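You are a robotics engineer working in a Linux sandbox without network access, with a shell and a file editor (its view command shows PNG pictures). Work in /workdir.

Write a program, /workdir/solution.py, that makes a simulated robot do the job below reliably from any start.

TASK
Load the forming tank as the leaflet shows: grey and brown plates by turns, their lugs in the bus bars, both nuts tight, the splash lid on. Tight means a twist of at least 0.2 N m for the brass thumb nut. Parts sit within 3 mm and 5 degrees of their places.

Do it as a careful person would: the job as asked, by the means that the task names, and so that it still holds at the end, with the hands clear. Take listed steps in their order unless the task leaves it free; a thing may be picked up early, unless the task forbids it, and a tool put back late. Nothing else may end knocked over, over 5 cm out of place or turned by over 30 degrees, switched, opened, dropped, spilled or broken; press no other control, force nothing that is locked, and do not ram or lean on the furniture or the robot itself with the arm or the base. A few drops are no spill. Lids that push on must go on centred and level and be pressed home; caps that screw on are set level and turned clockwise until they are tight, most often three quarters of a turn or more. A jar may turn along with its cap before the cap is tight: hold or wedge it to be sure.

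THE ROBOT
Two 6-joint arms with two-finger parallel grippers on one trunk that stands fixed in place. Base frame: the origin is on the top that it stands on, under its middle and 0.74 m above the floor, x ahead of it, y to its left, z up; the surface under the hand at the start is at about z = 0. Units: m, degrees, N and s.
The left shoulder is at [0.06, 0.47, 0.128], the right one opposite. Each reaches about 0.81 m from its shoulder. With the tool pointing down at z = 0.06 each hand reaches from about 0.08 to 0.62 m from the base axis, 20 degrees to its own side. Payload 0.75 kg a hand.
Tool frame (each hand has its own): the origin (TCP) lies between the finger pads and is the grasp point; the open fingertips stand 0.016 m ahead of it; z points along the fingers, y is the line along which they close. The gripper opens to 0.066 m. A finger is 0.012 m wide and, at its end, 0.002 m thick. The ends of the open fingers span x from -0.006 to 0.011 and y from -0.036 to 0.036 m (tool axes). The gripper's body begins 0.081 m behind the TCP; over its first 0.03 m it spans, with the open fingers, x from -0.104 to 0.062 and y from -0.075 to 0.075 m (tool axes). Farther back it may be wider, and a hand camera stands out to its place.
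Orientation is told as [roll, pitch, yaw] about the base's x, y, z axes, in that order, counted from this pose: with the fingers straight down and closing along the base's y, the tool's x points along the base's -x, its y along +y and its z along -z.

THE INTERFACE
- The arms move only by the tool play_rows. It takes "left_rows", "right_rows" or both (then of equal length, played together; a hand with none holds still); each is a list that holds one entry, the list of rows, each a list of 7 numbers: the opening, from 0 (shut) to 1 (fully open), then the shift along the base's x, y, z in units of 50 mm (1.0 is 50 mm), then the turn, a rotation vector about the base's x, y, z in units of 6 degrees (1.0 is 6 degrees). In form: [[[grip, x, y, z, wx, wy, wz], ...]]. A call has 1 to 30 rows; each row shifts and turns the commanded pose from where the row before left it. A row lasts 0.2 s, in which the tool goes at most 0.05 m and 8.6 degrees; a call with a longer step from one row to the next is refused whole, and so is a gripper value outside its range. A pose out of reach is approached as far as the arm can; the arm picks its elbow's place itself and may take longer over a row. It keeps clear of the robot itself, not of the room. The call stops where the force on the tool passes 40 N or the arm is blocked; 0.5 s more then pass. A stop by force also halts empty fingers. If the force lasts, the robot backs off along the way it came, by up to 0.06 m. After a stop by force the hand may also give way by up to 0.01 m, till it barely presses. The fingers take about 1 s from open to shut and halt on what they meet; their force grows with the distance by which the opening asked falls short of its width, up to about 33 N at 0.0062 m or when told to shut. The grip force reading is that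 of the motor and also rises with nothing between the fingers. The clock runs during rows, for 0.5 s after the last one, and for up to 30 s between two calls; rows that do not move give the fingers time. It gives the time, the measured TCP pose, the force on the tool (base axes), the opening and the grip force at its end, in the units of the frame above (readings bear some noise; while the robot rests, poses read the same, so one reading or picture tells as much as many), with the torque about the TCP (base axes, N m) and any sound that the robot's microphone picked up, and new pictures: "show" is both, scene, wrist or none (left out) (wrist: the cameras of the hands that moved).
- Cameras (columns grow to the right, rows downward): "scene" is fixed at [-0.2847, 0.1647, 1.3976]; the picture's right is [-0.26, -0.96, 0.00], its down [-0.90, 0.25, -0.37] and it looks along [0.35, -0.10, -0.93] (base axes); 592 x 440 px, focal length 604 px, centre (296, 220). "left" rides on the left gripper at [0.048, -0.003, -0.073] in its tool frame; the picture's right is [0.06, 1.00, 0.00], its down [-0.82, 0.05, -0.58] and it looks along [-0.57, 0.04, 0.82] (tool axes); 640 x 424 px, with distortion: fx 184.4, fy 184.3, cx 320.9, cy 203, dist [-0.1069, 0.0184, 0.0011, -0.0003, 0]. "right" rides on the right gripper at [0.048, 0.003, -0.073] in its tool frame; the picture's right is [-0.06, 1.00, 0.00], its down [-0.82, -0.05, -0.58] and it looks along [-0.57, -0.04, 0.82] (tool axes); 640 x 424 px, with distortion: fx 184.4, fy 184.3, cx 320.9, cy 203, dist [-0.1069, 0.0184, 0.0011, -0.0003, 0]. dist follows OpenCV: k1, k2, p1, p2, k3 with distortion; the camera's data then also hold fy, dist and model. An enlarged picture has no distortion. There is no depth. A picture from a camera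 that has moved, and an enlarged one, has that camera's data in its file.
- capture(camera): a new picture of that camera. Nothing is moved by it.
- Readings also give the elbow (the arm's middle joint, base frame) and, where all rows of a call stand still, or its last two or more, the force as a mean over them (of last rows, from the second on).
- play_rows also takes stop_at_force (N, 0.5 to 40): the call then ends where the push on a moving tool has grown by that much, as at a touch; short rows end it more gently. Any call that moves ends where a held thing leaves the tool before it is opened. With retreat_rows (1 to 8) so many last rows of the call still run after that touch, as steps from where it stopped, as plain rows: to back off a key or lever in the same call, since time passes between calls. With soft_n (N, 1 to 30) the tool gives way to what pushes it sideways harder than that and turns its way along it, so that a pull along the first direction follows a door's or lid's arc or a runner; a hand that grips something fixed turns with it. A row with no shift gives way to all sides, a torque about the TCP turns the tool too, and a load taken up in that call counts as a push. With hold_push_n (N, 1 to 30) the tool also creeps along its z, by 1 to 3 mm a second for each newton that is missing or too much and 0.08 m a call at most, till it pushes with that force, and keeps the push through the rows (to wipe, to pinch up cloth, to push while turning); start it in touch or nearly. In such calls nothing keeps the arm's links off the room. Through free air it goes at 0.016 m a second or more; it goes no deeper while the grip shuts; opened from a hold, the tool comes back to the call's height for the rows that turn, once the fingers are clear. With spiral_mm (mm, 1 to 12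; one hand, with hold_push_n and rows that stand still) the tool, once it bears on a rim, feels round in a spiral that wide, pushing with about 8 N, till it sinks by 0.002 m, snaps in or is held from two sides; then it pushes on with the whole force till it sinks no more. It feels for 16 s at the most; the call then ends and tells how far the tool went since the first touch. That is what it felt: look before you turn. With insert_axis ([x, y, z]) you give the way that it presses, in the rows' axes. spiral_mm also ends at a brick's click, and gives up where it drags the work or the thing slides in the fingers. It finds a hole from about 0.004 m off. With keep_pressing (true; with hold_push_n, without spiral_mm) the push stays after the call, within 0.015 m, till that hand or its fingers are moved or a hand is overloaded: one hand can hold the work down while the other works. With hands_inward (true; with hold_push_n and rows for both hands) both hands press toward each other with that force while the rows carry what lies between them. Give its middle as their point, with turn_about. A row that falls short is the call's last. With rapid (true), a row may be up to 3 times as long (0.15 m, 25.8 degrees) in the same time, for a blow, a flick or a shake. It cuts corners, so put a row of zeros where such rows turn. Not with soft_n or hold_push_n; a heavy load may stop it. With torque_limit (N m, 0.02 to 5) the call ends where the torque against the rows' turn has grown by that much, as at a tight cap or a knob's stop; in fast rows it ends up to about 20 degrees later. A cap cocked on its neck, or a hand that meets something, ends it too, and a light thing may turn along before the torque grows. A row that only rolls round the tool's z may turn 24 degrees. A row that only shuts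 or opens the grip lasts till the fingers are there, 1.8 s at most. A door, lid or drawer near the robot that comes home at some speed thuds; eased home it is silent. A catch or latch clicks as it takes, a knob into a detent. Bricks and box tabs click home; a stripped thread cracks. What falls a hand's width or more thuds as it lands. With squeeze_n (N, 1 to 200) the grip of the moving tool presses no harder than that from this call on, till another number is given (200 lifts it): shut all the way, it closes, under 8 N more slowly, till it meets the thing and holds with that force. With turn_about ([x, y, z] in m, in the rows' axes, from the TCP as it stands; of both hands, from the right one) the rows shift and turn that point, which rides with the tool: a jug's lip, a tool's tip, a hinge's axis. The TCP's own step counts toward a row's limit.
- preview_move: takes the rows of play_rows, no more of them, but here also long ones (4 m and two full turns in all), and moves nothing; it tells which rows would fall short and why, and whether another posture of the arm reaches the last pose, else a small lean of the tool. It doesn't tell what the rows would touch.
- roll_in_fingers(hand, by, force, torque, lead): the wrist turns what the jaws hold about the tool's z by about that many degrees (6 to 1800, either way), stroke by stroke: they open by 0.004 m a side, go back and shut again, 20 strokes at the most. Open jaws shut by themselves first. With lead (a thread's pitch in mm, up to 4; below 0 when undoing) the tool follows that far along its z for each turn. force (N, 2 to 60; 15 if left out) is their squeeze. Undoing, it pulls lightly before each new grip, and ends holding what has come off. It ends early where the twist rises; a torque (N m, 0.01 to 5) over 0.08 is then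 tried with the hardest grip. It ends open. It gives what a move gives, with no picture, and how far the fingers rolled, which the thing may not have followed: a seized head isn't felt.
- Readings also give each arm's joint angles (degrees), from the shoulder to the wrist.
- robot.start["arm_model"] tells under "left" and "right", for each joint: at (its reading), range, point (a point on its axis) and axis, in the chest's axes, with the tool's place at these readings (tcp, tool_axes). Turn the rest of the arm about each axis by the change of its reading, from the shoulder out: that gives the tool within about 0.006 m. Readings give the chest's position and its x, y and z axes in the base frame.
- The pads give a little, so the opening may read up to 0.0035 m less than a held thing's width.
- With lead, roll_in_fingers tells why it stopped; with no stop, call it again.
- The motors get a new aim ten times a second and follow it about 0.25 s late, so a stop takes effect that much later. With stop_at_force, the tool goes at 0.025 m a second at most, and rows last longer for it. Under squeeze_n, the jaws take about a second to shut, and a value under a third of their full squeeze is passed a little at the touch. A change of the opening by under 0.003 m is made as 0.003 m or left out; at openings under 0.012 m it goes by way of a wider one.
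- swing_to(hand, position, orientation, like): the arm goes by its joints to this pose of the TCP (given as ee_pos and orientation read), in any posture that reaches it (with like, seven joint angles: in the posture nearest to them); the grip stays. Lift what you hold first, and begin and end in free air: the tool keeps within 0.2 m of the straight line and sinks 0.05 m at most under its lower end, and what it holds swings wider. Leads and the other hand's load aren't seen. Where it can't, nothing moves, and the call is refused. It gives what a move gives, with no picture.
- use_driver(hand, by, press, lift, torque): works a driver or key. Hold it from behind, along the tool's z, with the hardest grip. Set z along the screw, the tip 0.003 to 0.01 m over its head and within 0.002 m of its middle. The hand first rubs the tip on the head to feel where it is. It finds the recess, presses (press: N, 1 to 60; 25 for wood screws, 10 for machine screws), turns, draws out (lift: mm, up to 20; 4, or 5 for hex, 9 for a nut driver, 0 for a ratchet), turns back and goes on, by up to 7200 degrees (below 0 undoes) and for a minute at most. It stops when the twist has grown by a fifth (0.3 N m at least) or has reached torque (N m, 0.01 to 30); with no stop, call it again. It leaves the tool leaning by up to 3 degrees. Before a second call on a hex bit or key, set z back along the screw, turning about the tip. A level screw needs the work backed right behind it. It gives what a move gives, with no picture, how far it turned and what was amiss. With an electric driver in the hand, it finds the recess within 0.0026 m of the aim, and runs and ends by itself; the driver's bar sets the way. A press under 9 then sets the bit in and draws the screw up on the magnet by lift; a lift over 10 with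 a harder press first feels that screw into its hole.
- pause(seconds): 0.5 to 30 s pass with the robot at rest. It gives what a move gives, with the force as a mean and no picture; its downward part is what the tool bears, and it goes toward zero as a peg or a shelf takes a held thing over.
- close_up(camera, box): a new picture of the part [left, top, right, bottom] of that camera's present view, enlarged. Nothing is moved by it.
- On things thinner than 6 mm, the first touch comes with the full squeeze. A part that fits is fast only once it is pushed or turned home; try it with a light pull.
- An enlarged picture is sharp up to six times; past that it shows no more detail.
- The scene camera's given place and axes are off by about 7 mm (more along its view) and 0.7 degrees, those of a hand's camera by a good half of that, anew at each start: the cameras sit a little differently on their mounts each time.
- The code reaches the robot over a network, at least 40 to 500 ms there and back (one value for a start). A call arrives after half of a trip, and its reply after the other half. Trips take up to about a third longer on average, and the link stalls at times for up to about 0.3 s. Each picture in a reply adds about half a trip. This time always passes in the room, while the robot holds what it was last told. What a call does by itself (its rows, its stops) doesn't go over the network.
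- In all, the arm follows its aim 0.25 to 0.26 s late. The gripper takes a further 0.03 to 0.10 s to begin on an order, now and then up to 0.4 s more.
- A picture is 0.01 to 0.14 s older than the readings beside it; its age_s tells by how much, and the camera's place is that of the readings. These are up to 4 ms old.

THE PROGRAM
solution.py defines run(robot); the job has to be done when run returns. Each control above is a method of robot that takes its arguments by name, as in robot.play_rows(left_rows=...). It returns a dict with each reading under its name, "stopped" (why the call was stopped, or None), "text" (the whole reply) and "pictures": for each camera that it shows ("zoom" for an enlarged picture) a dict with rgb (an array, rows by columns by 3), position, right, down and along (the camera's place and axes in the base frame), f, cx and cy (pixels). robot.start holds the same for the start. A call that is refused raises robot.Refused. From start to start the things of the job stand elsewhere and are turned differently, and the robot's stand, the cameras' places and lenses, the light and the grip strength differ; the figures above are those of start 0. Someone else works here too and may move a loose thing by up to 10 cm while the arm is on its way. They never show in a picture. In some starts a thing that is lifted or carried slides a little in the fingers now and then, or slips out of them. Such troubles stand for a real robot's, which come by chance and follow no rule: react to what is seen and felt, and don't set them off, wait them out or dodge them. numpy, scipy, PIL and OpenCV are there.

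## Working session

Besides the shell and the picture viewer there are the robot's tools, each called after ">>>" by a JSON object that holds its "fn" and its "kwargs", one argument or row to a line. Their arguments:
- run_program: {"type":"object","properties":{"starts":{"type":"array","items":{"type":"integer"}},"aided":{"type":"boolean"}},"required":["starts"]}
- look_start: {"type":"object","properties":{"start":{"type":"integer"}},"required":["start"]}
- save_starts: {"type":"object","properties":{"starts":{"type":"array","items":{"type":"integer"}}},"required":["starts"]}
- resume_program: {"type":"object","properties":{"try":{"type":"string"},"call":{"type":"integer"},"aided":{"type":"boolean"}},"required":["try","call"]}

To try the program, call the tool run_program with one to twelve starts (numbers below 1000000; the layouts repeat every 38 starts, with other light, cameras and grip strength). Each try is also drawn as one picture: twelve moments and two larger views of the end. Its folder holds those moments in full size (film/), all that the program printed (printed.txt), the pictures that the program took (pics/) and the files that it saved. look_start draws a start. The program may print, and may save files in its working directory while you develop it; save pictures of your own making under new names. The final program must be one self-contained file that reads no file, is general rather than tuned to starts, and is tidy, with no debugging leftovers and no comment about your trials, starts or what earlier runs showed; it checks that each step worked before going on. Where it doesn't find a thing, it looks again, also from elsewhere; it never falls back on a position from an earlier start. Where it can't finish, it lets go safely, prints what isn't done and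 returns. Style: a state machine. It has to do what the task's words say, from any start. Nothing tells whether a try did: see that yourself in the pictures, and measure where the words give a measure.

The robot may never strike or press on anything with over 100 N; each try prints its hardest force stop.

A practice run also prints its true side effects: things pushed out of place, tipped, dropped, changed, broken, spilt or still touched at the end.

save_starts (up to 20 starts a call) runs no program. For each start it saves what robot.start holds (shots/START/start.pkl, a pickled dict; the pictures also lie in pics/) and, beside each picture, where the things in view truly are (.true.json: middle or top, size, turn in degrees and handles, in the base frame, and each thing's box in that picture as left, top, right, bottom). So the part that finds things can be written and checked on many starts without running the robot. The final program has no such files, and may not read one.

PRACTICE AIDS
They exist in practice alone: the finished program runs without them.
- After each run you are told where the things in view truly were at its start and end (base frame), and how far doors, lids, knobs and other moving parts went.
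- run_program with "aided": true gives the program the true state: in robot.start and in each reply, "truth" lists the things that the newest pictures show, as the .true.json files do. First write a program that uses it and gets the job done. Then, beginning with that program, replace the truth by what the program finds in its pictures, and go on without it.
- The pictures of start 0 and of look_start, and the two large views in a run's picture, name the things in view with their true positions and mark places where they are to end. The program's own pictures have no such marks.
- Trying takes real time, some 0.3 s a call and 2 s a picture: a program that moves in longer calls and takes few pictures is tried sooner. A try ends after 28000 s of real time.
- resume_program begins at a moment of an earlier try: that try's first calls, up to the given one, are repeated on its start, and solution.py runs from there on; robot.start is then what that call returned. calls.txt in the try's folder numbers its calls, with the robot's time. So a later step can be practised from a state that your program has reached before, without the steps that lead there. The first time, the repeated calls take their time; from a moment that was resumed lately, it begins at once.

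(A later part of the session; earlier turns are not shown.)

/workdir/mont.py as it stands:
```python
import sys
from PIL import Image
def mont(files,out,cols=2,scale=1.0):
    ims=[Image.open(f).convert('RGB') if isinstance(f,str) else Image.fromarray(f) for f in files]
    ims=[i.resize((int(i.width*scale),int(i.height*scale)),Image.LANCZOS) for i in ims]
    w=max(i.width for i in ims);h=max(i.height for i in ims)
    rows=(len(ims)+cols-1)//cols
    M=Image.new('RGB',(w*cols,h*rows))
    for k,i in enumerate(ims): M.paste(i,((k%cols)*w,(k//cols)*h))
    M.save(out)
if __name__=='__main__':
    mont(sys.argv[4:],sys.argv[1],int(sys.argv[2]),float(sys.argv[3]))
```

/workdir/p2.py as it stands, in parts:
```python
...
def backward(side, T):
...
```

>>> {"fn": "run_program", "kwargs": {
  "starts": [0,2],
  "aided": true
}}

```text
start 0: the program ran to its end; ended at 109 s after 85 calls; force stops 9, the hardest at 61 N; side effects: none; picture: runs/010_start0/film.png
truly, at the start (base frame, m): small negative plate middle [0.305, 0.356, 0.058], turned -90.0 degrees; small negative plate middle [0.305, 0.325, 0.058], turned 90.0 degrees; small negative plate middle [0.305, 0.288, 0.058], turned -90.0 degrees; small negative plate middle [0.305, 0.254, 0.058], turned 90.0 degrees; small negative plate middle [0.305, 0.223, 0.058], turned -90.0 degrees; small positive plate middle [0.305, -0.171, 0.058], turned -90.0 degrees; small positive plate middle [0.305, -0.202, 0.058], turned 90.0 degrees; small positive plate middle [0.305, -0.239, 0.058], turned -90.0 degrees; small positive plate middle [0.305, -0.273, 0.058], turned 90.0 degrees; red bus bar middle [0.141, -0.272, 0.008], turned 86.0 degrees; blue bus bar middle [0.059, 0.242, 0.008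], turned 88.0 degrees; splash lid middle [0.175, 0.064, 0.02], turned -103.0 degrees; brass thumb nut middle [0.322, -0.344, 0.008], turned 21.0 degrees; brass thumb nut middle [0.381, -0.378, 0.008], turned 169.0 degrees; tank leaflet middle [0.504, 0.09, 0.133], turned -100.0 degrees
truly, at the end (base frame, m): small negative plate middle [0.305, 0.356, 0.058], turned -90.0 degrees; small negative plate middle [0.305, 0.325, 0.058], turned 90.0 degrees; small negative plate middle [0.305, 0.288, 0.058], turned -90.0 degrees; small negative plate middle [0.311, 0.254, 0.065], turned 90.0 degrees; small negative plate middle [0.31, -0.034, 0.06], turned -90.0 degrees; small positive plate middle [0.305, -0.171, 0.058], turned -90.0 degrees; small positive plate middle [0.305, -0.202, 0.058], turned 90.0 degrees; small positive plate middle [0.305, -0.239, 0.058], turned -90.0 degrees; small positive plate middle [0.305, -0.273, 0.058], turned 90.0 degrees; red bus bar middle [0.141, -0.272, 0.008], turned 86.0 degrees; blue bus bar middle [0.059, 0.242, 0.008], turned 88.0 degrees; splash lid middle [0.175, 0.064, 0.02], turned -103.0 degrees; brass thumb nut middle [0.322, -0.344, 0.008], turned 21.0 degrees; brass thumb nut middle [0.381, -0.378, 0.008], turned 169.0 degrees; tank leaflet middle [0.504, 0.09, 0.133], turned -100.0 degrees
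and): the force on the tool passed its limit at 47 N (the readings are from after the stop); the commanded pose is now the measured one
  STOPPED play_rows stopped in row 3 (left hand): the force on the tool passed its limit at 47 N (the readings are from after the stop); the commanded pose is now the measured one
  STOPPED play_rows stopped in row 3 (left hand): the force on the tool passed its limit at 46 N (the readings are from after the stop); the commanded pose is now the measured one
  STOPPED play_rows stopped in row 3 (left hand): the force on the tool passed its limit at 61 N (the readings are from after the stop); the commanded pose is now the measured one
  STOPPED play_rows stopped in row 4 (left hand): the force on the tool passed its limit at 60 N (the readings are from after the stop); the commanded pose is now the measured one
  STOPPED play_rows stopped in row 4 (left hand): the force on the tool passed its limit at 53 N (the readings are from after the stop); the commanded pose is now the measured one
[54 81s] miss [-2.3 13.9 -6.   4.9 -3.3 -3.4] [0.49 0.18] [-2.2 -1.2 -0.7  3.9 -3.6 -3.3]
[60 86s] miss [-1.8 -0.2  4.3  0.3 -0.6 -1.1] [0.58 0.18] [-1.8  0.8  4.7  0.3 -0.2 -0.9]
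[66 91s] miss [-1.7  0.   4.2  0.4 -0.5 -0.4] [0.53 0.18] [-2.8  0.7  3.2  1.  -0.7 -0.7]
[70 95s] miss [-2.3  0.2  6.1  0.5 -0.1 -0.4] [0.51 0.24] [-2.4  0.3  6.   0.4 -0.  -0.4]
[76 100s] miss [-1.2  0.2  3.9  0.1 -0.7 -0.3] [0.54 0.19] [-2.6  0.3  6.7 -0.2 -0.9 -0.4]
[82 105s] miss [ 0.1 -0.3  2.5  0.5 -5.3 -0.5] [0.5  0.21] [-5.9  0.5  0.3  0.9 -5.5 -0.4]
Traceback (most recent call last):
  File "/workdir/dev.py", line 56, in run
    (body or G['Job'].run)(job)
    ~~~~~~~~~~~~~~~~~~~~~~^^^^^
  File "solution.py", line 869, in run
    self.load_plates()
    ~~~~~~~~~~~~~~~~^^
  File "solution.py", line 864, in load_plates
    self.insert_plate(plate, goal)
    ~~~~~~~~~~~~~~~~~^^^^^^^^^^^^^
  File "solution.py", line 839, in insert_plate
    self.line_up(plate, at_height(goal, TANK_RIM + 6 * MM), (1, 1.5, 3.5), (2, 1, 2.5, 2, 2.5, 1), region, 1.2)
    ~~~~~~~~~~~~^^^^^^^^^^^^^^^^^^^^^^^^^^^^^^^^^^^^^^^^^^^^^^^^^^^^^^^^^^^^^^^^^^^^^^^^^^^^^^^^^^^^^^^^^^^^^^^
  File "solution.py", line 829, in line_up
    raise Trouble(f'the {part.name} cannot be lined up')
<run_path>.Trouble: the grey cannot be lined up
real 173 s, in calls 161 s, cpu 12 s, calls 85, cal [310.05  32.79   0.93  -1.04  -0.22   0.4    1.04   1.23  -1.74   1.98   1.32  -1.54  -4.97  -0.25   1.68]

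start 2: the program ran to its end; ended at 310 s after 221 calls; force stops 1, the hardest at 43 N; side effects: none; picture: runs/010_start2/film.png
truly, at the start (base frame, m): small negative plate middle [0.255, 0.306, 0.058], turned -90.0 degrees; small negative plate middle [0.255, 0.275, 0.058], turned 90.0 degrees; small negative plate middle [0.255, 0.238, 0.058], turned -90.0 degrees; small negative plate middle [0.255, 0.204, 0.058], turned 90.0 degrees; small negative plate middle [0.255, 0.173, 0.058], turned -90.0 degrees; small positive plate middle [0.255, -0.221, 0.058], turned -90.0 degrees; small positive plate middle [0.255, -0.252, 0.058], turned 90.0 degrees; small positive plate middle [0.255, -0.289, 0.058], turned -90.0 degrees; small positive plate middle [0.255, -0.323, 0.058], turned 90.0 degrees; red bus bar middle [0.152, -0.306, 0.008], turned -105.0 degrees; blue bus bar middle [0.082, 0.225, 0.008], turned 32.0 degrees; splash lid middle [0.135, 0.041, 0.02], turned -88.0 degrees; brass thumb nut middle [0.354, -0.4, 0.008], turned 47.0 degrees; brass thumb nut middle [0.291, -0.388, 0.008], turned 4.0 degrees; tank leaflet middle [0.474, -0.081, 0.133], turned -86.0 degrees
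truly, at the end (base frame, m): small negative plate middle [0.26, -0.02, 0.06], turned -90.0 degrees; small negative plate middle [0.25, 0.058, 0.115], turned -90.0 degrees; small negative plate middle [0.261, -0.053, 0.06], turned -90.0 degrees; small negative plate middle [0.261, 0.011, 0.06], turned -90.0 degrees; small negative plate middle [0.255, 0.173, 0.058], turned -90.0 degrees; small positive plate middle [0.259, -0.036, 0.06], turned 90.0 degrees; small positive plate middle [0.26, 0.027, 0.06], turned 90.0 degrees; small positive plate middle [0.26, -0.068, 0.06], turned 90.0 degrees; small positive plate middle [0.259, -0.004, 0.06], turned 90.0 degrees; red bus bar middle [0.152, -0.306, 0.008], turned -105.0 degrees; blue bus bar middle [0.082, 0.225, 0.008], turned 32.0 degrees; splash lid middle [0.135, 0.041, 0.02], turned -88.0 degrees; brass thumb nut middle [0.354, -0.4, 0.008], turned 47.0 degrees; brass thumb nut middle [0.291, -0.388, 0.008], turned 4.0 degrees; tank leaflet middle [0.474, -0.081, 0.133], turned -86.0 degrees
0.   0.3 -0.3  0.7 -0.1 -0. ]
[113 153s] miss [-0.1  1.  -0.1  0.5 -0.2  0.3] [0.52 0.83] [-0.2  0.2 -0.1  0.5 -0.3  0.2]
[114 155s] entered [ 0.22 -2.02 82.22 -1.51 -0.78 -0.24] [-2.1  3.7 11.6]
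  STOPPED play_rows stopped in row 7 (left hand): the force on the tool passed its limit at 43 N (the readings are from after the stop); the commanded pose is now the measured one
[115 157s] down [-0.28 -7.19 78.57 -3.87 -1.99 -2.5 ] 0.014 [-1.5  2.2  4.5]
[117 160s] brown 2 (array([  0., -10.,   0.]), array([-0.  ,  0.  ,  0.08]))
[130 183s] miss [-0.4  1.5  6.8  0.5 -0.7 -0.1] [0.72 0.5 ] [-1.  -0.  -1.7 -0.   1.2  0.1]
[136 188s] miss [-1.6  0.7  1.1  0.4  0.3  0.1] [0.76 0.51] [ 0.5 -0.1  0.2 -0.  -0.2  0.1]
[142 193s] miss [ 1.1  1.5 -1.3  0.3 -0.3 -0.5] [0.75 0.54] [ 0.2  0.3 -0.4 -0.1 -0.3 -0.5]
[148 198s] miss [-0.1 -0.7  1.6 -0.2 -0.  -0. ] [0.77 0.53] [ 0.  -0.1  0.2  0.2  0.1  0.1]
[149 201s] entered [ 0.14  0.63 70.04  0.31  0.06 -0.02] [ 4.5 14.9  1.8]
[150 203s] down [ 1.95  0.73  8.11  0.55 -0.38 -0.09] 0.002 [0.7 5.  6.8]
[152 206s] brown 4 (array([0., 0., 0.]), array([-0.  ,  0.  ,  0.08]))
[162 221s] miss [ 1.   1.1  1.8  0.8  0.4 -0.7] [0.66 0.53] [-0.1  0.1 -0.4 -0.1 -0.4 -0.3]
[168 226s] miss [ 0.2  0.4 -1.   0.  -0.1 -0.4] [0.7  0.55] [-0.   0.1 -0.2 -0.   0.  -0.1]
[169 228s] entered [-0.12  0.05 67.92  0.29  0.26 -0.3 ] [ 5.3 12.   0.5]
[170 231s] down [ 0.09  1.51  5.93  0.7  -0.03 -0.25] 0.004 [0.9 2.8 2.5]
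[172 234s] brown 6 (array([0., 0., 0.]), array([-0.  ,  0.  ,  0.08]))
[185 256s] miss [ 1.   2.7  6.4  1.7  0.7 -1.1] [0.62 0.61] [-0.5 -0.  -4.3 -0.1 -0.3 -0.3]
[191 261s] miss [-0.8 -0.3  0.3  0.2  0.1 -0. ] [0.71 0.57] [-0.9  0.1 -0.5 -0.   0.2  0.3]
[192 264s] entered [ 1.37  0.9  70.33  0.21 -0.19  0.3 ] [0.5 0.8 2.3]
[193 266s] down [ 1.33  0.65  0.81  0.23 -0.4   0.21] 0.0 [-0.7 -1.2  0.3]
[195 269s] brown 8 (array([0., 0., 0.]), array([-0.  ,  0.  ,  0.08]))
[207 291s] miss [ 0.9 -0.2 -0.3  1.4  0.8 -0.6] [0.63 0.57] [-1.2  0.1 -2.6 -0.  -0.2 -0.3]
[213 296s] miss [-0.1 -1.5 -0.  -0.3  0.1 -0.1] [0.56 0.62] [ 0.5 -0.1  0.  -0.  -0.1 -0. ]
[216 298s] miss [ 0.8 -0.2 -0.2  0.1  0.1 -0.2] [0.61 0.57] [-0.4  0.1 -0.2 -0.1  0.  -0. ]
[217 301s] entered [ 0.99  1.08 70.61  0.2  -0.36 -0.02] [1.3 1.1 2.6]
[218 303s] down [-0.12  1.06  0.63  0.58 -0.5  -0.03] 0.0 [0.3 1.3 1.7]
real 517 s, in calls 486 s, cpu 30 s, calls 221, cal [257.6  -19.66  -0.07   0.22  -0.45   0.46  -0.14  -0.01   1.71  -1.    -0.29  -0.01   2.6    1.03   4.56]
```

```bash
cd /workdir && cut -c1-170 runs/010_start0/printed.txt | head -32; cut -c1-170 runs/010_start2/printed.txt | head -42; ls runs/010_start0/fits | tr '\n' ' '; f=$(ls runs/010_start0/fits/*.jpg | head -12); python3 mont.py v/a.png 3 1 $f
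```

```text
[6 8s] grey [0. 0.]
[6 8s] grey [0. 0.]
[6 8s] grey [0. 0.]
[6 8s] grey [0. 0.]
[6 8s] grey [0. 0.]
[8 12s] brown [0.22 0.64]
[8 12s] brown [0.71 0.19]
[8 12s] brown [0.12 0.85]
[8 12s] brown [0.78 0.19]
[8 12s] grey 9 (array([  0., -28.,   0.]), array([0.01, 0.  , 0.08]))
[22 38s] miss [-9.7 37.7 -6.6 -0.6  0.6  2.8] [0.56 0.73] [-0.4  0.6  0.8  0.8  0.3  0.9]
[28 44s] miss [-6.2  1.  -1.1 -0.4  6.6 -0.3] [0.58 0.76] [-0.3 -0.2  0.1 -0.4  6.5 -0.7]
[32 47s] miss [0.6 0.4 1.  0.1 0.1 0.5] [0.59 0.77] [-0.   0.1  0.4  0.1  0.1  0.2]
[33 50s] entered [-0.69  1.51 68.47 -0.38  0.18  0.28] [  3.3 -15.2   2.2]
[34 52s] down [-0.3  -0.24 37.11 -1.85  0.16 -0.23] 0.027999999999999997 [  5.3 -14.6   7.7]
[36 55s] grey 7 (array([  0., -10.,   0.]), array([0.  , 0.  , 0.08]))
  STOPPED play_rows stopped in row 8 (left hand): the force on the tool passed its limit at 40 N (the readings are from after the stop); the commanded pose is now the mea
  STOPPED play_rows stopped in row 4 (left hand): the force on the tool passed its limit at 48 N (the readings are from after the stop); the commanded pose is now the mea
  STOPPED play_rows stopped in row 4 (left hand): the force on the tool passed its limit at 45 N (the readings are from after the stop); the commanded pose is now the mea
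  STOPPED play_rows stopped in row 4 (left hand): the force on the tool passed its limit at 47 N (the readings are from after the stop); the commanded pose is now the mea
  STOPPED play_rows stopped in row 3 (left hand): the force on the tool passed its limit at 47 N (the readings are from after the stop); the commanded pose is now the mea
  STOPPED play_rows stopped in row 3 (left hand): the force on the tool passed its limit at 46 N (the readings are from after the stop); the commanded pose is now the mea
  STOPPED play_rows stopped in row 3 (left hand): the force on the tool passed its limit at 61 N (the readings are from after the stop); the commanded pose is now the mea
  STOPPED play_rows stopped in row 4 (left hand): the force on the tool passed its limit at 60 N (the readings are from after the stop); the commanded pose is now the mea
  STOPPED play_rows stopped in row 4 (left hand): the force on the tool passed its limit at 53 N (the readings are from after the stop); the commanded pose is now the mea
[54 81s] miss [-2.3 13.9 -6.   4.9 -3.3 -3.4] [0.49 0.18] [-2.2 -1.2 -0.7  3.9 -3.6 -3.3]
[60 86s] miss [-1.8 -0.2  4.3  0.3 -0.6 -1.1] [0.58 0.18] [-1.8  0.8  4.7  0.3 -0.2 -0.9]
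[66 91s] miss [-1.7  0.   4.2  0.4 -0.5 -0.4] [0.53 0.18] [-2.8  0.7  3.2  1.  -0.7 -0.7]
[70 95s] miss [-2.3  0.2  6.1  0.5 -0.1 -0.4] [0.51 0.24] [-2.4  0.3  6.   0.4 -0.  -0.4]
[76 100s] miss [-1.2  0.2  3.9  0.1 -0.7 -0.3] [0.54 0.19] [-2.6  0.3  6.7 -0.2 -0.9 -0.4]
[82 105s] miss [ 0.1 -0.3  2.5  0.5 -5.3 -0.5] [0.5  0.21] [-5.9  0.5  0.3  0.9 -5.5 -0.4]
Traceback (most recent call last):
[6 12s] grey [0.87 0.17]
[6 12s] grey [0.17 0.89]
[6 12s] grey [0.82 0.17]
[6 12s] grey [0.3  0.79]
[6 12s] grey [0.49 0.14]
[8 16s] brown [0.13 0.71]
[8 16s] brown [0.74 0.2 ]
[8 16s] brown [0.11 0.78]
[8 16s] brown [0.81 0.11]
[8 16s] grey 9 None
[8 16s] grey 7 (array([  0., -28.,   0.]), array([-0.  ,  0.  ,  0.08]))
[19 33s] miss [ 0.2  0.8 -4.9  1.5  0.9  0.5] [0.66 0.73] [-0.9  0.1 -3.7  0.   0.   0.2]
[25 38s] miss [ 2.3 -0.6 -0.6  0.4 -0.2  0.3] [0.72 0.73] [ 0.  -0.1  0.5  0.1  0.2 -0.1]
[31 43s] miss [-0.9  1.7 -3.4  0.4  0.3  0.6] [0.7  0.73] [ 0.1  0.1 -0.3 -0.  -0.1  0.2]
[37 48s] miss [ 0.4 -0.2  3.1 -0.2  0.1 -0.1] [0.67 0.76] [ 0.3 -0.   0.5  0.3  0.  -0. ]
[38 50s] entered [ 0.8  -0.76 71.11 -0.16 -0.12  0.07] [ 0.  -3.7  2.3]
[39 53s] down [ 1.72 -0.78  0.7  -0.09 -0.3   0.2 ] 0.0 [-0.7 -0.7  1.9]
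[41 56s] grey 5 (array([0., 0., 0.]), array([0.  , 0.  , 0.08]))
[52 71s] miss [ 0.4 -0.6  1.4  1.2  0.5  0.2] [0.57 0.88] [ 0.8  0.3 -0.6  0.5  0.9  0.4]
[58 76s] miss [ 0.5  0.8  1.  -0.   0.5  0.5] [0.59 0.85] [ 0.2  0.  -0.1  0.1  0.2  0.2]
[59 78s] entered [ 0.44  0.25 66.56  0.36 -0.13 -0.13] [  5.9 -13.    1.9]
[60 81s] down [ 0.3   0.35  2.21 -0.19 -0.12  0.32] 0.0 [ 0.6 -1.8  3.1]
[62 84s] grey 3 (array([0., 0., 0.]), array([0.  , 0.  , 0.08]))
[73 105s] miss [-1.7  0.1  2.2  2.  -0.3  0.8] [0.61 0.85] [-0.   0.3 -0.3  0.6 -0.4  0.3]
[76 107s] miss [ 1.1  0.1  0.4  0.3 -0.2  0. ] [0.7 0.9] [ 0.1  0.  -0.1  0.4 -0.2  0.1]
[82 112s] miss [-1.6 -1.6  0.4 -0.   0.2  0.2] [0.62 0.87] [-0.  -0.  -0.   0.   0.2  0.1]
[88 116s] miss [ 0.2  0.1  0.5  0.1 -0.1 -0.1] [0.65 0.89] [-0.1 -0.   0.2  0.1 -0.2 -0. ]
[89 119s] entered [ 1.11  1.24 70.71 -0.19 -0.11  0.16] [ 3.2 -7.   1.4]
[90 122s] down [ 1.13  0.29  2.78 -0.41 -0.12  0.45] 0.0 [0.2 1.9 2.5]
[92 124s] grey 1 (array([0., 0., 0.]), array([0.  , 0.  , 0.08]))
[103 145s] miss [0.5 3.3 4.8 2.2 0.2 0.9] [0.62 0.77] [0.  0.6 0.6 1.4 0.1 0.6]
[109 150s] miss [-3.   2.3 -0.6  1.   0.3  0.1] [0.52 0.85] [ 0.   0.3 -0.3  0.7 -0.1 -0. ]
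[113 153s] miss [-0.1  1.  -0.1  0.5 -0.2  0.3] [0.52 0.83] [-0.2  0.2 -0.1  0.5 -0.3  0.2]
[114 155s] entered [ 0.22 -2.02 82.22 -1.51 -0.78 -0.24] [-2.1  3.7 11.6]
  STOPPED play_rows stopped in row 7 (left hand): the force on the tool passed its limit at 43 N (the readings are from after the stop); the commanded pose is now the mea
[115 157s] down [-0.28 -7.19 78.57 -3.87 -1.99 -2.5 ] 0.014 [-1.5  2.2  4.5]
[117 160s] brown 2 (array([  0., -10.,   0.]), array([-0.  ,  0.  ,  0.08]))
[130 183s] miss [-0.4  1.5  6.8  0.5 -0.7 -0.1] [0.72 0.5 ] [-1.  -0.  -1.7 -0.   1.2  0.1]
[136 188s] miss [-1.6  0.7  1.1  0.4  0.3  0.1] [0.76 0.51] [ 0.5 -0.1  0.2 -0.  -0.2  0.1]
[142 193s] miss [ 1.1  1.5 -1.3  0.3 -0.3 -0.5] [0.75 0.54] [ 0.2  0.3 -0.4 -0.1 -0.3 -0.5]
[148 198s] miss [-0.1 -0.7  1.6 -0.2 -0.  -0. ] [0.77 0.53] [ 0.  -0.1  0.2  0.2  0.1  0.1]
[149 201s] entered [ 0.14  0.63 70.04  0.31  0.06 -0.02] [ 4.5 14.9  1.8]
0003.jpg 0004.jpg 0006.jpg 0008.jpg 0010.jpg 0021.jpg 0022.jpg 0027.jpg 0028.jpg 0031.jpg 0032.jpg 0039.jpg 0053.jpg 0054.jpg 0059.jpg 0060.jpg 0065.jpg 0066.jpg 0069.jpg 0070.jpg 0075.jpg 0076.jpg 0081.jpg 0082.jpg 
```

View /workdir/v/a.png

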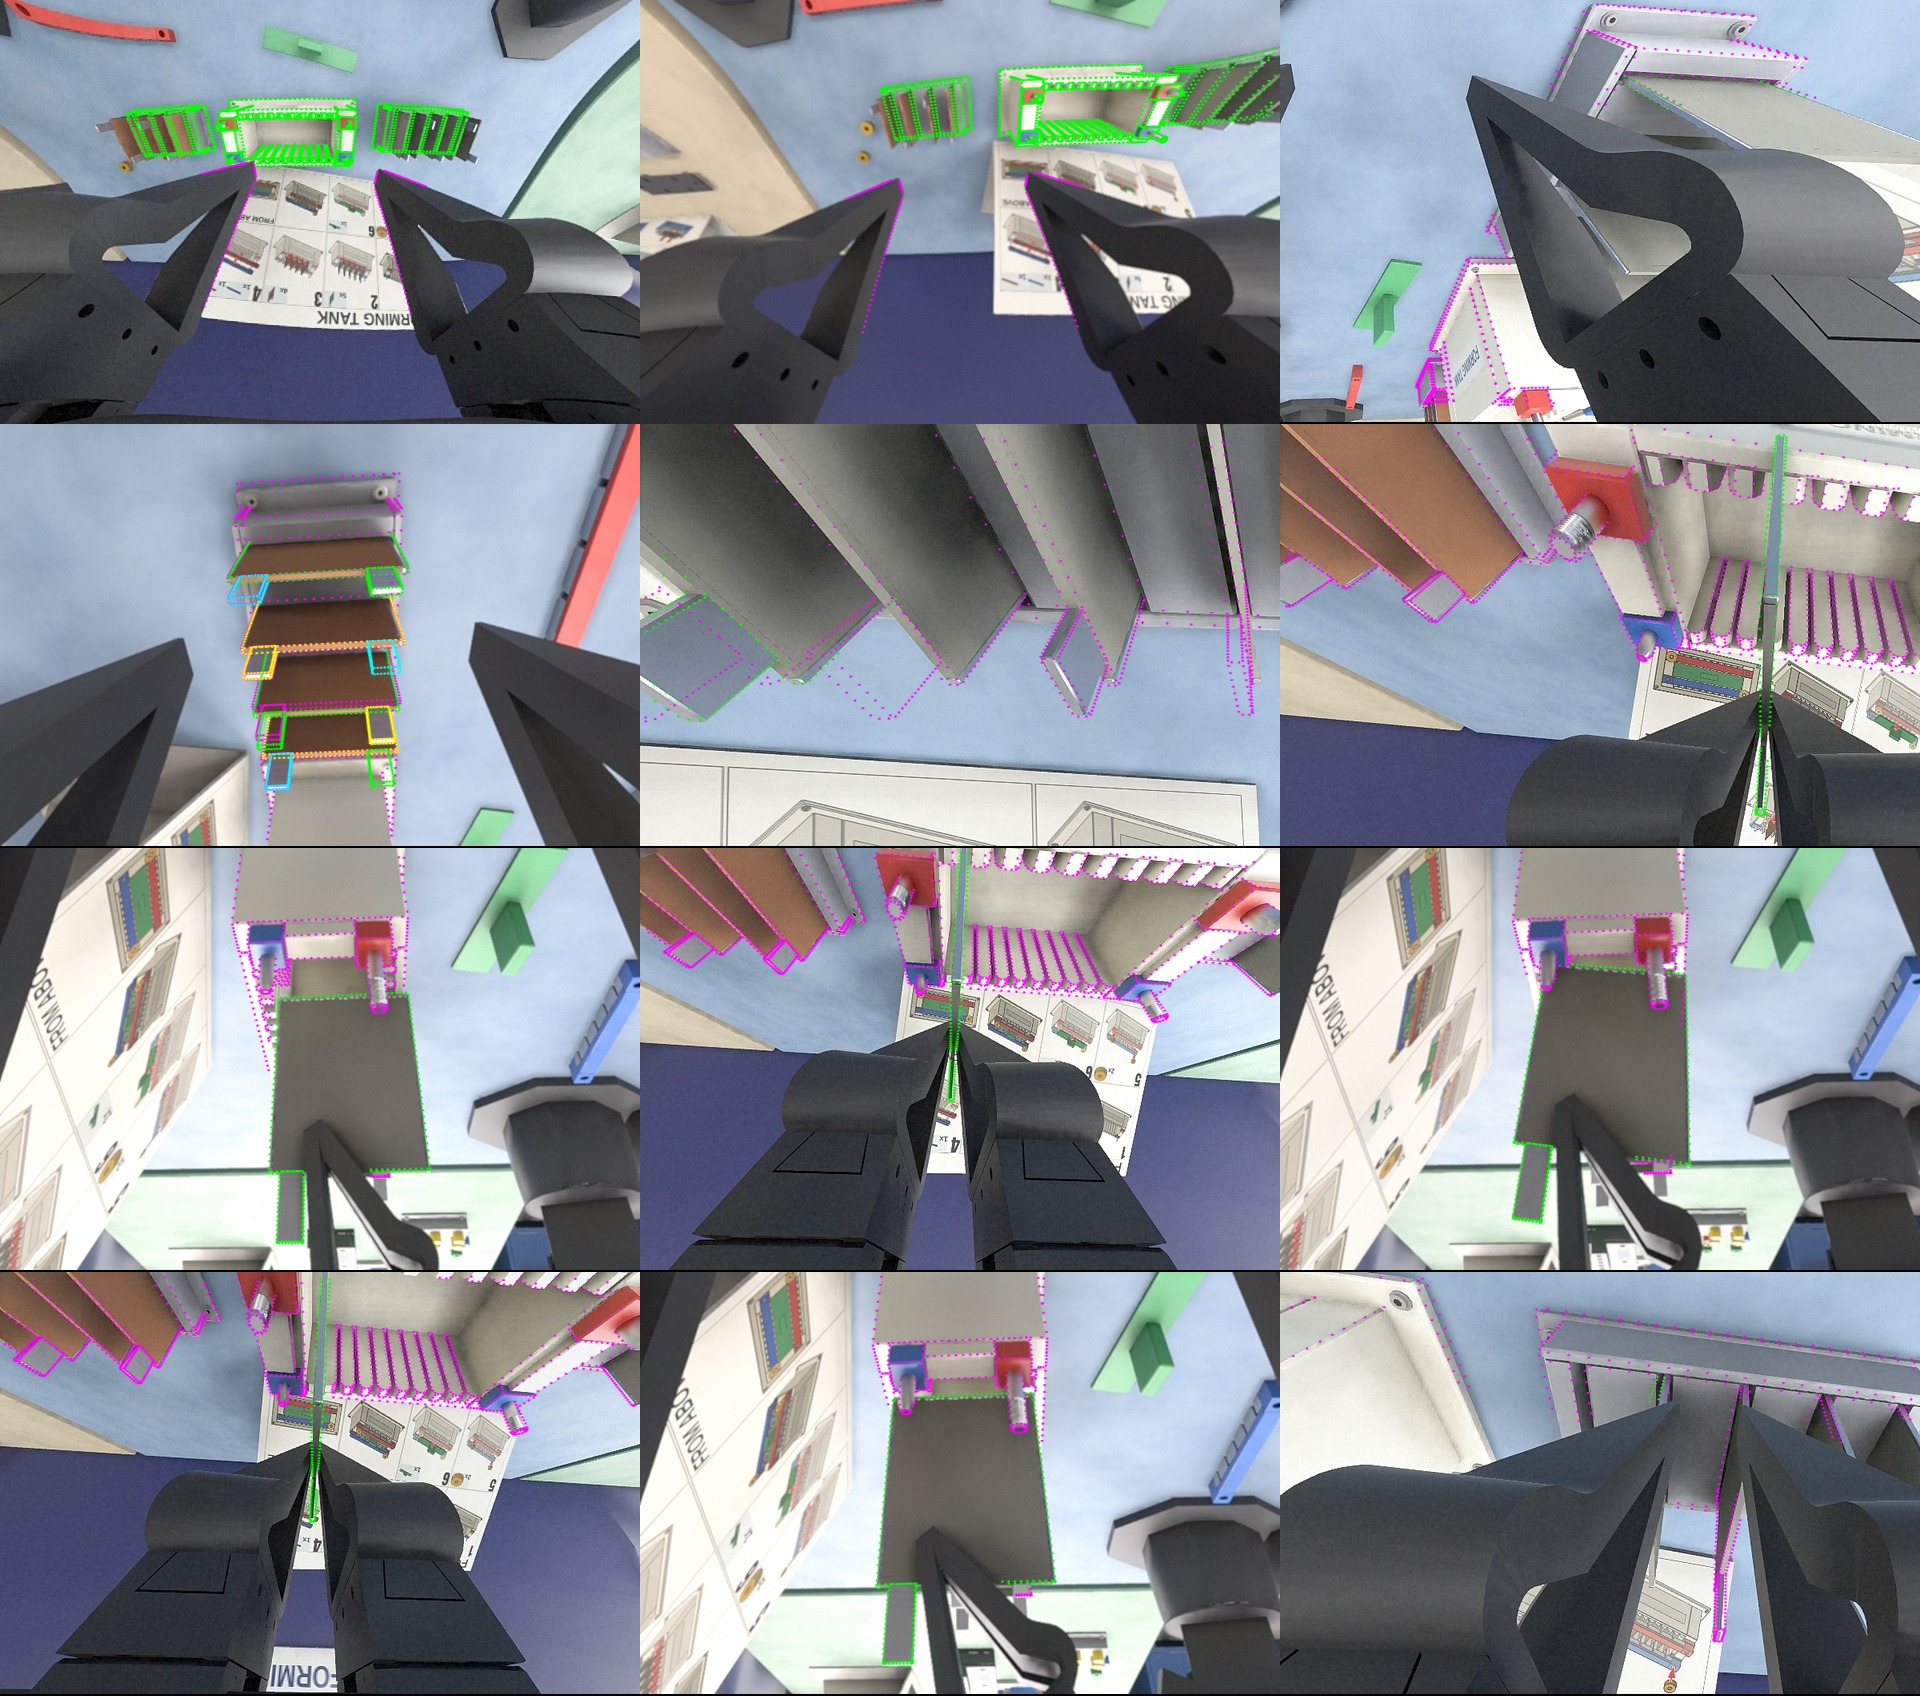

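```bash
cd /workdir && cat > ml.py <<'E'
import sys,pickle;from main import *
np.set_printoptions(precision=2,suppress=True,linewidth=220)
def load(run):
    f=open(f'runs/{run}/log.pkl','rb');L=[pickle.load(f)]
    while 1:
        try:L.append(pickle.load(f))
        except EOFError:return L
if __name__=='__main__':
  L=load(sys.argv[1]);a,b=int(sys.argv[2]),int(sys.argv[3])
  for i,(name,k,r,ex) in enumerate(L[1:],1):
    if a<=i<=b and name=='play_rows':
        h='left' if 'left_rows' in k else 'right';s=1 if h=='left' else -1;aim,lead,bias,q0,tool,*who=ex[h];q=np.delete(r[h+'_joint angles'],2)
        f=lambda v:' '.join('%6.2f'%x for x in v)
        print('%3d'%i,h[0],'%2d'%len(k[h+'_rows'][0]),'%-9s'%who[1][:9],'q',' '.join('%6.1f'%x for x in q),'|lag',f(backward(s,aim)-q),'|lead',' '.join('%4.1f'%x for x in lead),'|',r[h+'_ee_pos'],[l for l in r['text'].split('\n') if not l.startswith(('left_','right_','chest','t:','truth'))] if len(sys.argv)>4 else '')
E
python3 ml.py 010_start0 1 34 t | cut -c1-400
```

```text
  1 l  9 find_tank q   61.4   33.6   22.0    0.2  125.7   61.1 |lag  -7.16 -25.61  42.68  -0.40 -19.38  -6.91 |lead -1.0 -1.0  1.0 -1.0 -1.0 -1.0 | [0.2789, 0.0667, 0.3148] ['left hand out of reach, approached as far as the arm can: row 2 (row 2: joint 5 at its end (1 is at the shoulder); short by 0.007 m and 0.0 degrees)', "left joints allow a turn about the tool's z of: [230.0, -110.0]"]
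  2 r  7 find_tank q   54.2    9.1   64.7   -0.1  106.3   54.5 |lag   0.14  -1.11  -0.02  -0.10   0.02  -0.11 |lead  1.0 -1.0  1.0 -1.0 -1.0  1.0 | [0.2909, -0.1508, 0.2988] ["right joints allow a turn about the tool's z of: [120.0, -230.0]"]
  5 l 14 find_plat q   56.7  -32.9  151.7   -4.4   60.1  -29.6 |lag -35.92 -11.68   8.45   3.31   1.04 -37.45 |lead -1.0 -1.0  1.0  1.0 -1.0 -1.0 | [0.1554, 0.3488, 0.0683] ["left joints allow a turn about the tool's z of: [10.0, -70.0]"]
  7 r 14 find_plat q   35.7  -10.0  108.6    4.9   81.9  -54.7 |lag   0.33  -1.27   0.67  -0.31  -0.67   0.01 |lead -1.0 -1.0  1.0  0.4 -1.0 -1.0 | [0.2949, -0.2801, 0.1902] ["right joints allow a turn about the tool's z of: [230.0, -120.0]"]
  9 l 20 take_plat q   39.8  -11.2  120.5  -29.9   65.5   52.5 |lag -17.26  -6.46   8.92   1.00 -11.61 -13.95 |lead  1.0  1.0  1.0 -1.0 -1.0  1.0 | [0.3555, 0.3417, 0.1584] ["left joints allow a turn about the tool's z of: [220.0, -120.0]"]
 11 l 15 settle    q   53.9   -1.6  119.6  -33.0   48.5   74.1 |lag -12.88  -9.15  12.72   0.32 -11.28  -9.26 |lead  1.0  1.0  1.0 -1.0 -1.0  1.0 | [0.3462, 0.2159, 0.1156] ["left joints allow a turn about the tool's z of: [250.0, -100.0]"]
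 12 l  4 settle    q   57.9   -3.0  121.9  -33.2   48.5   78.1 |lag -12.49 -11.32  14.23  -0.16 -10.55  -8.56 |lead  1.0 -1.0  1.0 -1.0  1.0  1.0 | [0.3213, 0.2068, 0.1122] ["left joints allow a turn about the tool's z of: [250.0, -90.0]"]
 13 l  2 settle    q   58.7   -4.2  123.7  -33.6   48.6   79.4 |lag -12.91 -11.39  13.93  -0.25 -10.32  -9.17 |lead  1.0 -1.0  1.0 -1.0  1.0  1.0 | [0.314, 0.2123, 0.1106] ["left joints allow a turn about the tool's z of: [250.0, -90.0]"]
 14 l  2 settle    q   58.3   -4.3  123.5  -33.8   49.0   78.9 |lag -13.02 -11.37  13.14  -0.13 -10.49  -9.48 |lead -1.0 -1.0 -1.0 -1.0  1.0 -1.0 | [0.3162, 0.2148, 0.1118] ["left joints allow a turn about the tool's z of: [250.0, -90.0]"]
 15 l  4 take_plat q   58.3   -2.8  126.0  -34.9   44.6   81.6 |lag -13.04  -9.27  13.72  -1.49 -10.98  -8.24 |lead -1.0  1.0  1.0 -1.0 -1.0  1.0 | [0.3129, 0.2129, 0.0922] ["left joints allow a turn about the tool's z of: [250.0, -90.0]"]
 16 l  2 settle    q   58.1   -1.6  126.0  -35.5   44.6   81.6 |lag -12.85  -9.25  13.19  -2.26 -11.07  -7.20 |lead -1.0  1.0 -0.2 -1.0 -1.0  1.0 | [0.3147, 0.2146, 0.0854] ["left joints allow a turn about the tool's z of: [250.0, -90.0]"]
 17 l  2 take_plat q   58.1   -1.6  126.0  -35.7   44.5   82.0 |lag -12.85  -9.25  13.19  -2.06 -10.97  -7.60 |lead -1.0  1.0 -0.2 -1.0 -1.0  1.0 | [0.3152, 0.2142, 0.0857] ["left joints allow a turn about the tool's z of: [250.0, -90.0]"]
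 18 l  4 insert_pl q   58.3   -4.8  121.4  -34.0   51.9   77.7 |lag -13.05 -11.50  12.78   0.64 -10.20  -9.56 |lead -1.0 -1.0 -1.0  1.0  1.0 -1.0 | [0.3206, 0.2143, 0.126] ["left joints allow a turn about the tool's z of: [250.0, -90.0]"]
 19 l 14 insert_pl q   64.1   49.9   15.6  -30.9   98.8   57.6 |lag  -4.23 -19.31  36.97  -0.29 -19.43   6.63 |lead  1.0  1.0 -1.0 -1.0  1.0 -1.0 | [0.4055, -0.0105, 0.233] ['left hand out of reach, approached as far as the arm can: row 13 (row 13: the arm is stretched; short by 0.038 m and 1.0 degrees)', "left joints allow a turn about the tool's z of: [230.0, -120.0]"]
 20 l 10 insert_pl q   71.7   27.5   66.5  -27.7   76.1   79.5 |lag  -3.31  -9.09  15.95  -1.13  -9.63   0.90 |lead  1.0 -1.0  1.0  1.0 -1.0  1.0 | [0.3109, -0.0017, 0.1718] ["left joints allow a turn about the tool's z of: [250.0, -90.0]"]
 23 l  6 settle    q   72.6   41.1   42.7  -26.9   85.8   71.6 |lag  -3.71 -11.99  21.91  -1.77 -12.71   2.90 |lead  1.0  1.0 -1.0  1.0  1.0 -1.0 | [0.3176, -0.051, 0.1724] ["left joints allow a turn about the tool's z of: [240.0, -100.0]"]
 24 l  3 settle    q   72.6   35.2   53.5  -27.6   80.2   74.9 |lag  -4.20 -11.58  18.47  -2.11 -10.99   2.00 |lead -1.0 -1.0  1.0 -1.0 -1.0  1.0 | [0.3142, -0.0368, 0.1713] ["left joints allow a turn about the tool's z of: [250.0, -100.0]"]
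 25 l  2 settle    q   72.1   37.0   48.6  -27.7   82.5   73.5 |lag  -4.10 -10.31  18.53  -1.83 -10.77   2.10 |lead -1.0  1.0 -1.0 -0.4  1.0 -1.0 | [0.3219, -0.0407, 0.1818] ["left joints allow a turn about the tool's z of: [240.0, -100.0]"]
 26 l  2 settle    q   72.1   37.0   49.7  -27.5   82.2   74.2 |lag  -3.95 -10.71  18.89  -1.59 -11.01   1.91 |lead  0.0  0.5  1.0  1.0 -0.8  1.0 | [0.3209, -0.0394, 0.1755] ["left joints allow a turn about the tool's z of: [250.0, -100.0]"]
 29 l  2 settle    q   74.7   36.0   53.4  -34.1   79.7   76.6 |lag  -4.07 -11.68  18.64  -2.48 -10.70   3.73 |lead  1.0 -1.0  1.0 -1.0 -1.0  1.0 | [0.3147, -0.0425, 0.1769] ["left joints allow a turn about the tool's z of: [250.0, -90.0]"]
 30 l  2 settle    q   74.5   35.9   53.2  -34.6   80.0   78.7 |lag  -4.12 -11.48  17.90  -2.46 -10.24   3.45 |lead -0.7 -0.9 -1.0 -1.0  1.0  1.0 | [0.3183, -0.0409, 0.1793] ["left joints allow a turn about the tool's z of: [250.0, -90.0]"]
 33 l  6 insert_pl q   74.5   35.1   58.5  -34.9   75.8   81.3 |lag  -4.00 -10.89  17.61  -2.63 -10.19   2.92 |lead  0.1 -1.0  1.0 -1.0 -1.0  1.0 | [0.3168, -0.0393, 0.1592] ["left joints allow a turn about the tool's z of: [250.0, -90.0]"]
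 34 l  7 insert_pl q   74.3   34.8   65.1  -35.7   69.0   85.2 |lag  -3.76  -8.11  16.66  -2.89  -9.01   3.03 |lead  0.9  1.0  1.0 -1.0 -1.0  1.0 | [0.3163, -0.0399, 0.1274] ["left joints allow a turn about the tool's z of: [260.0, -90.0]"]
```

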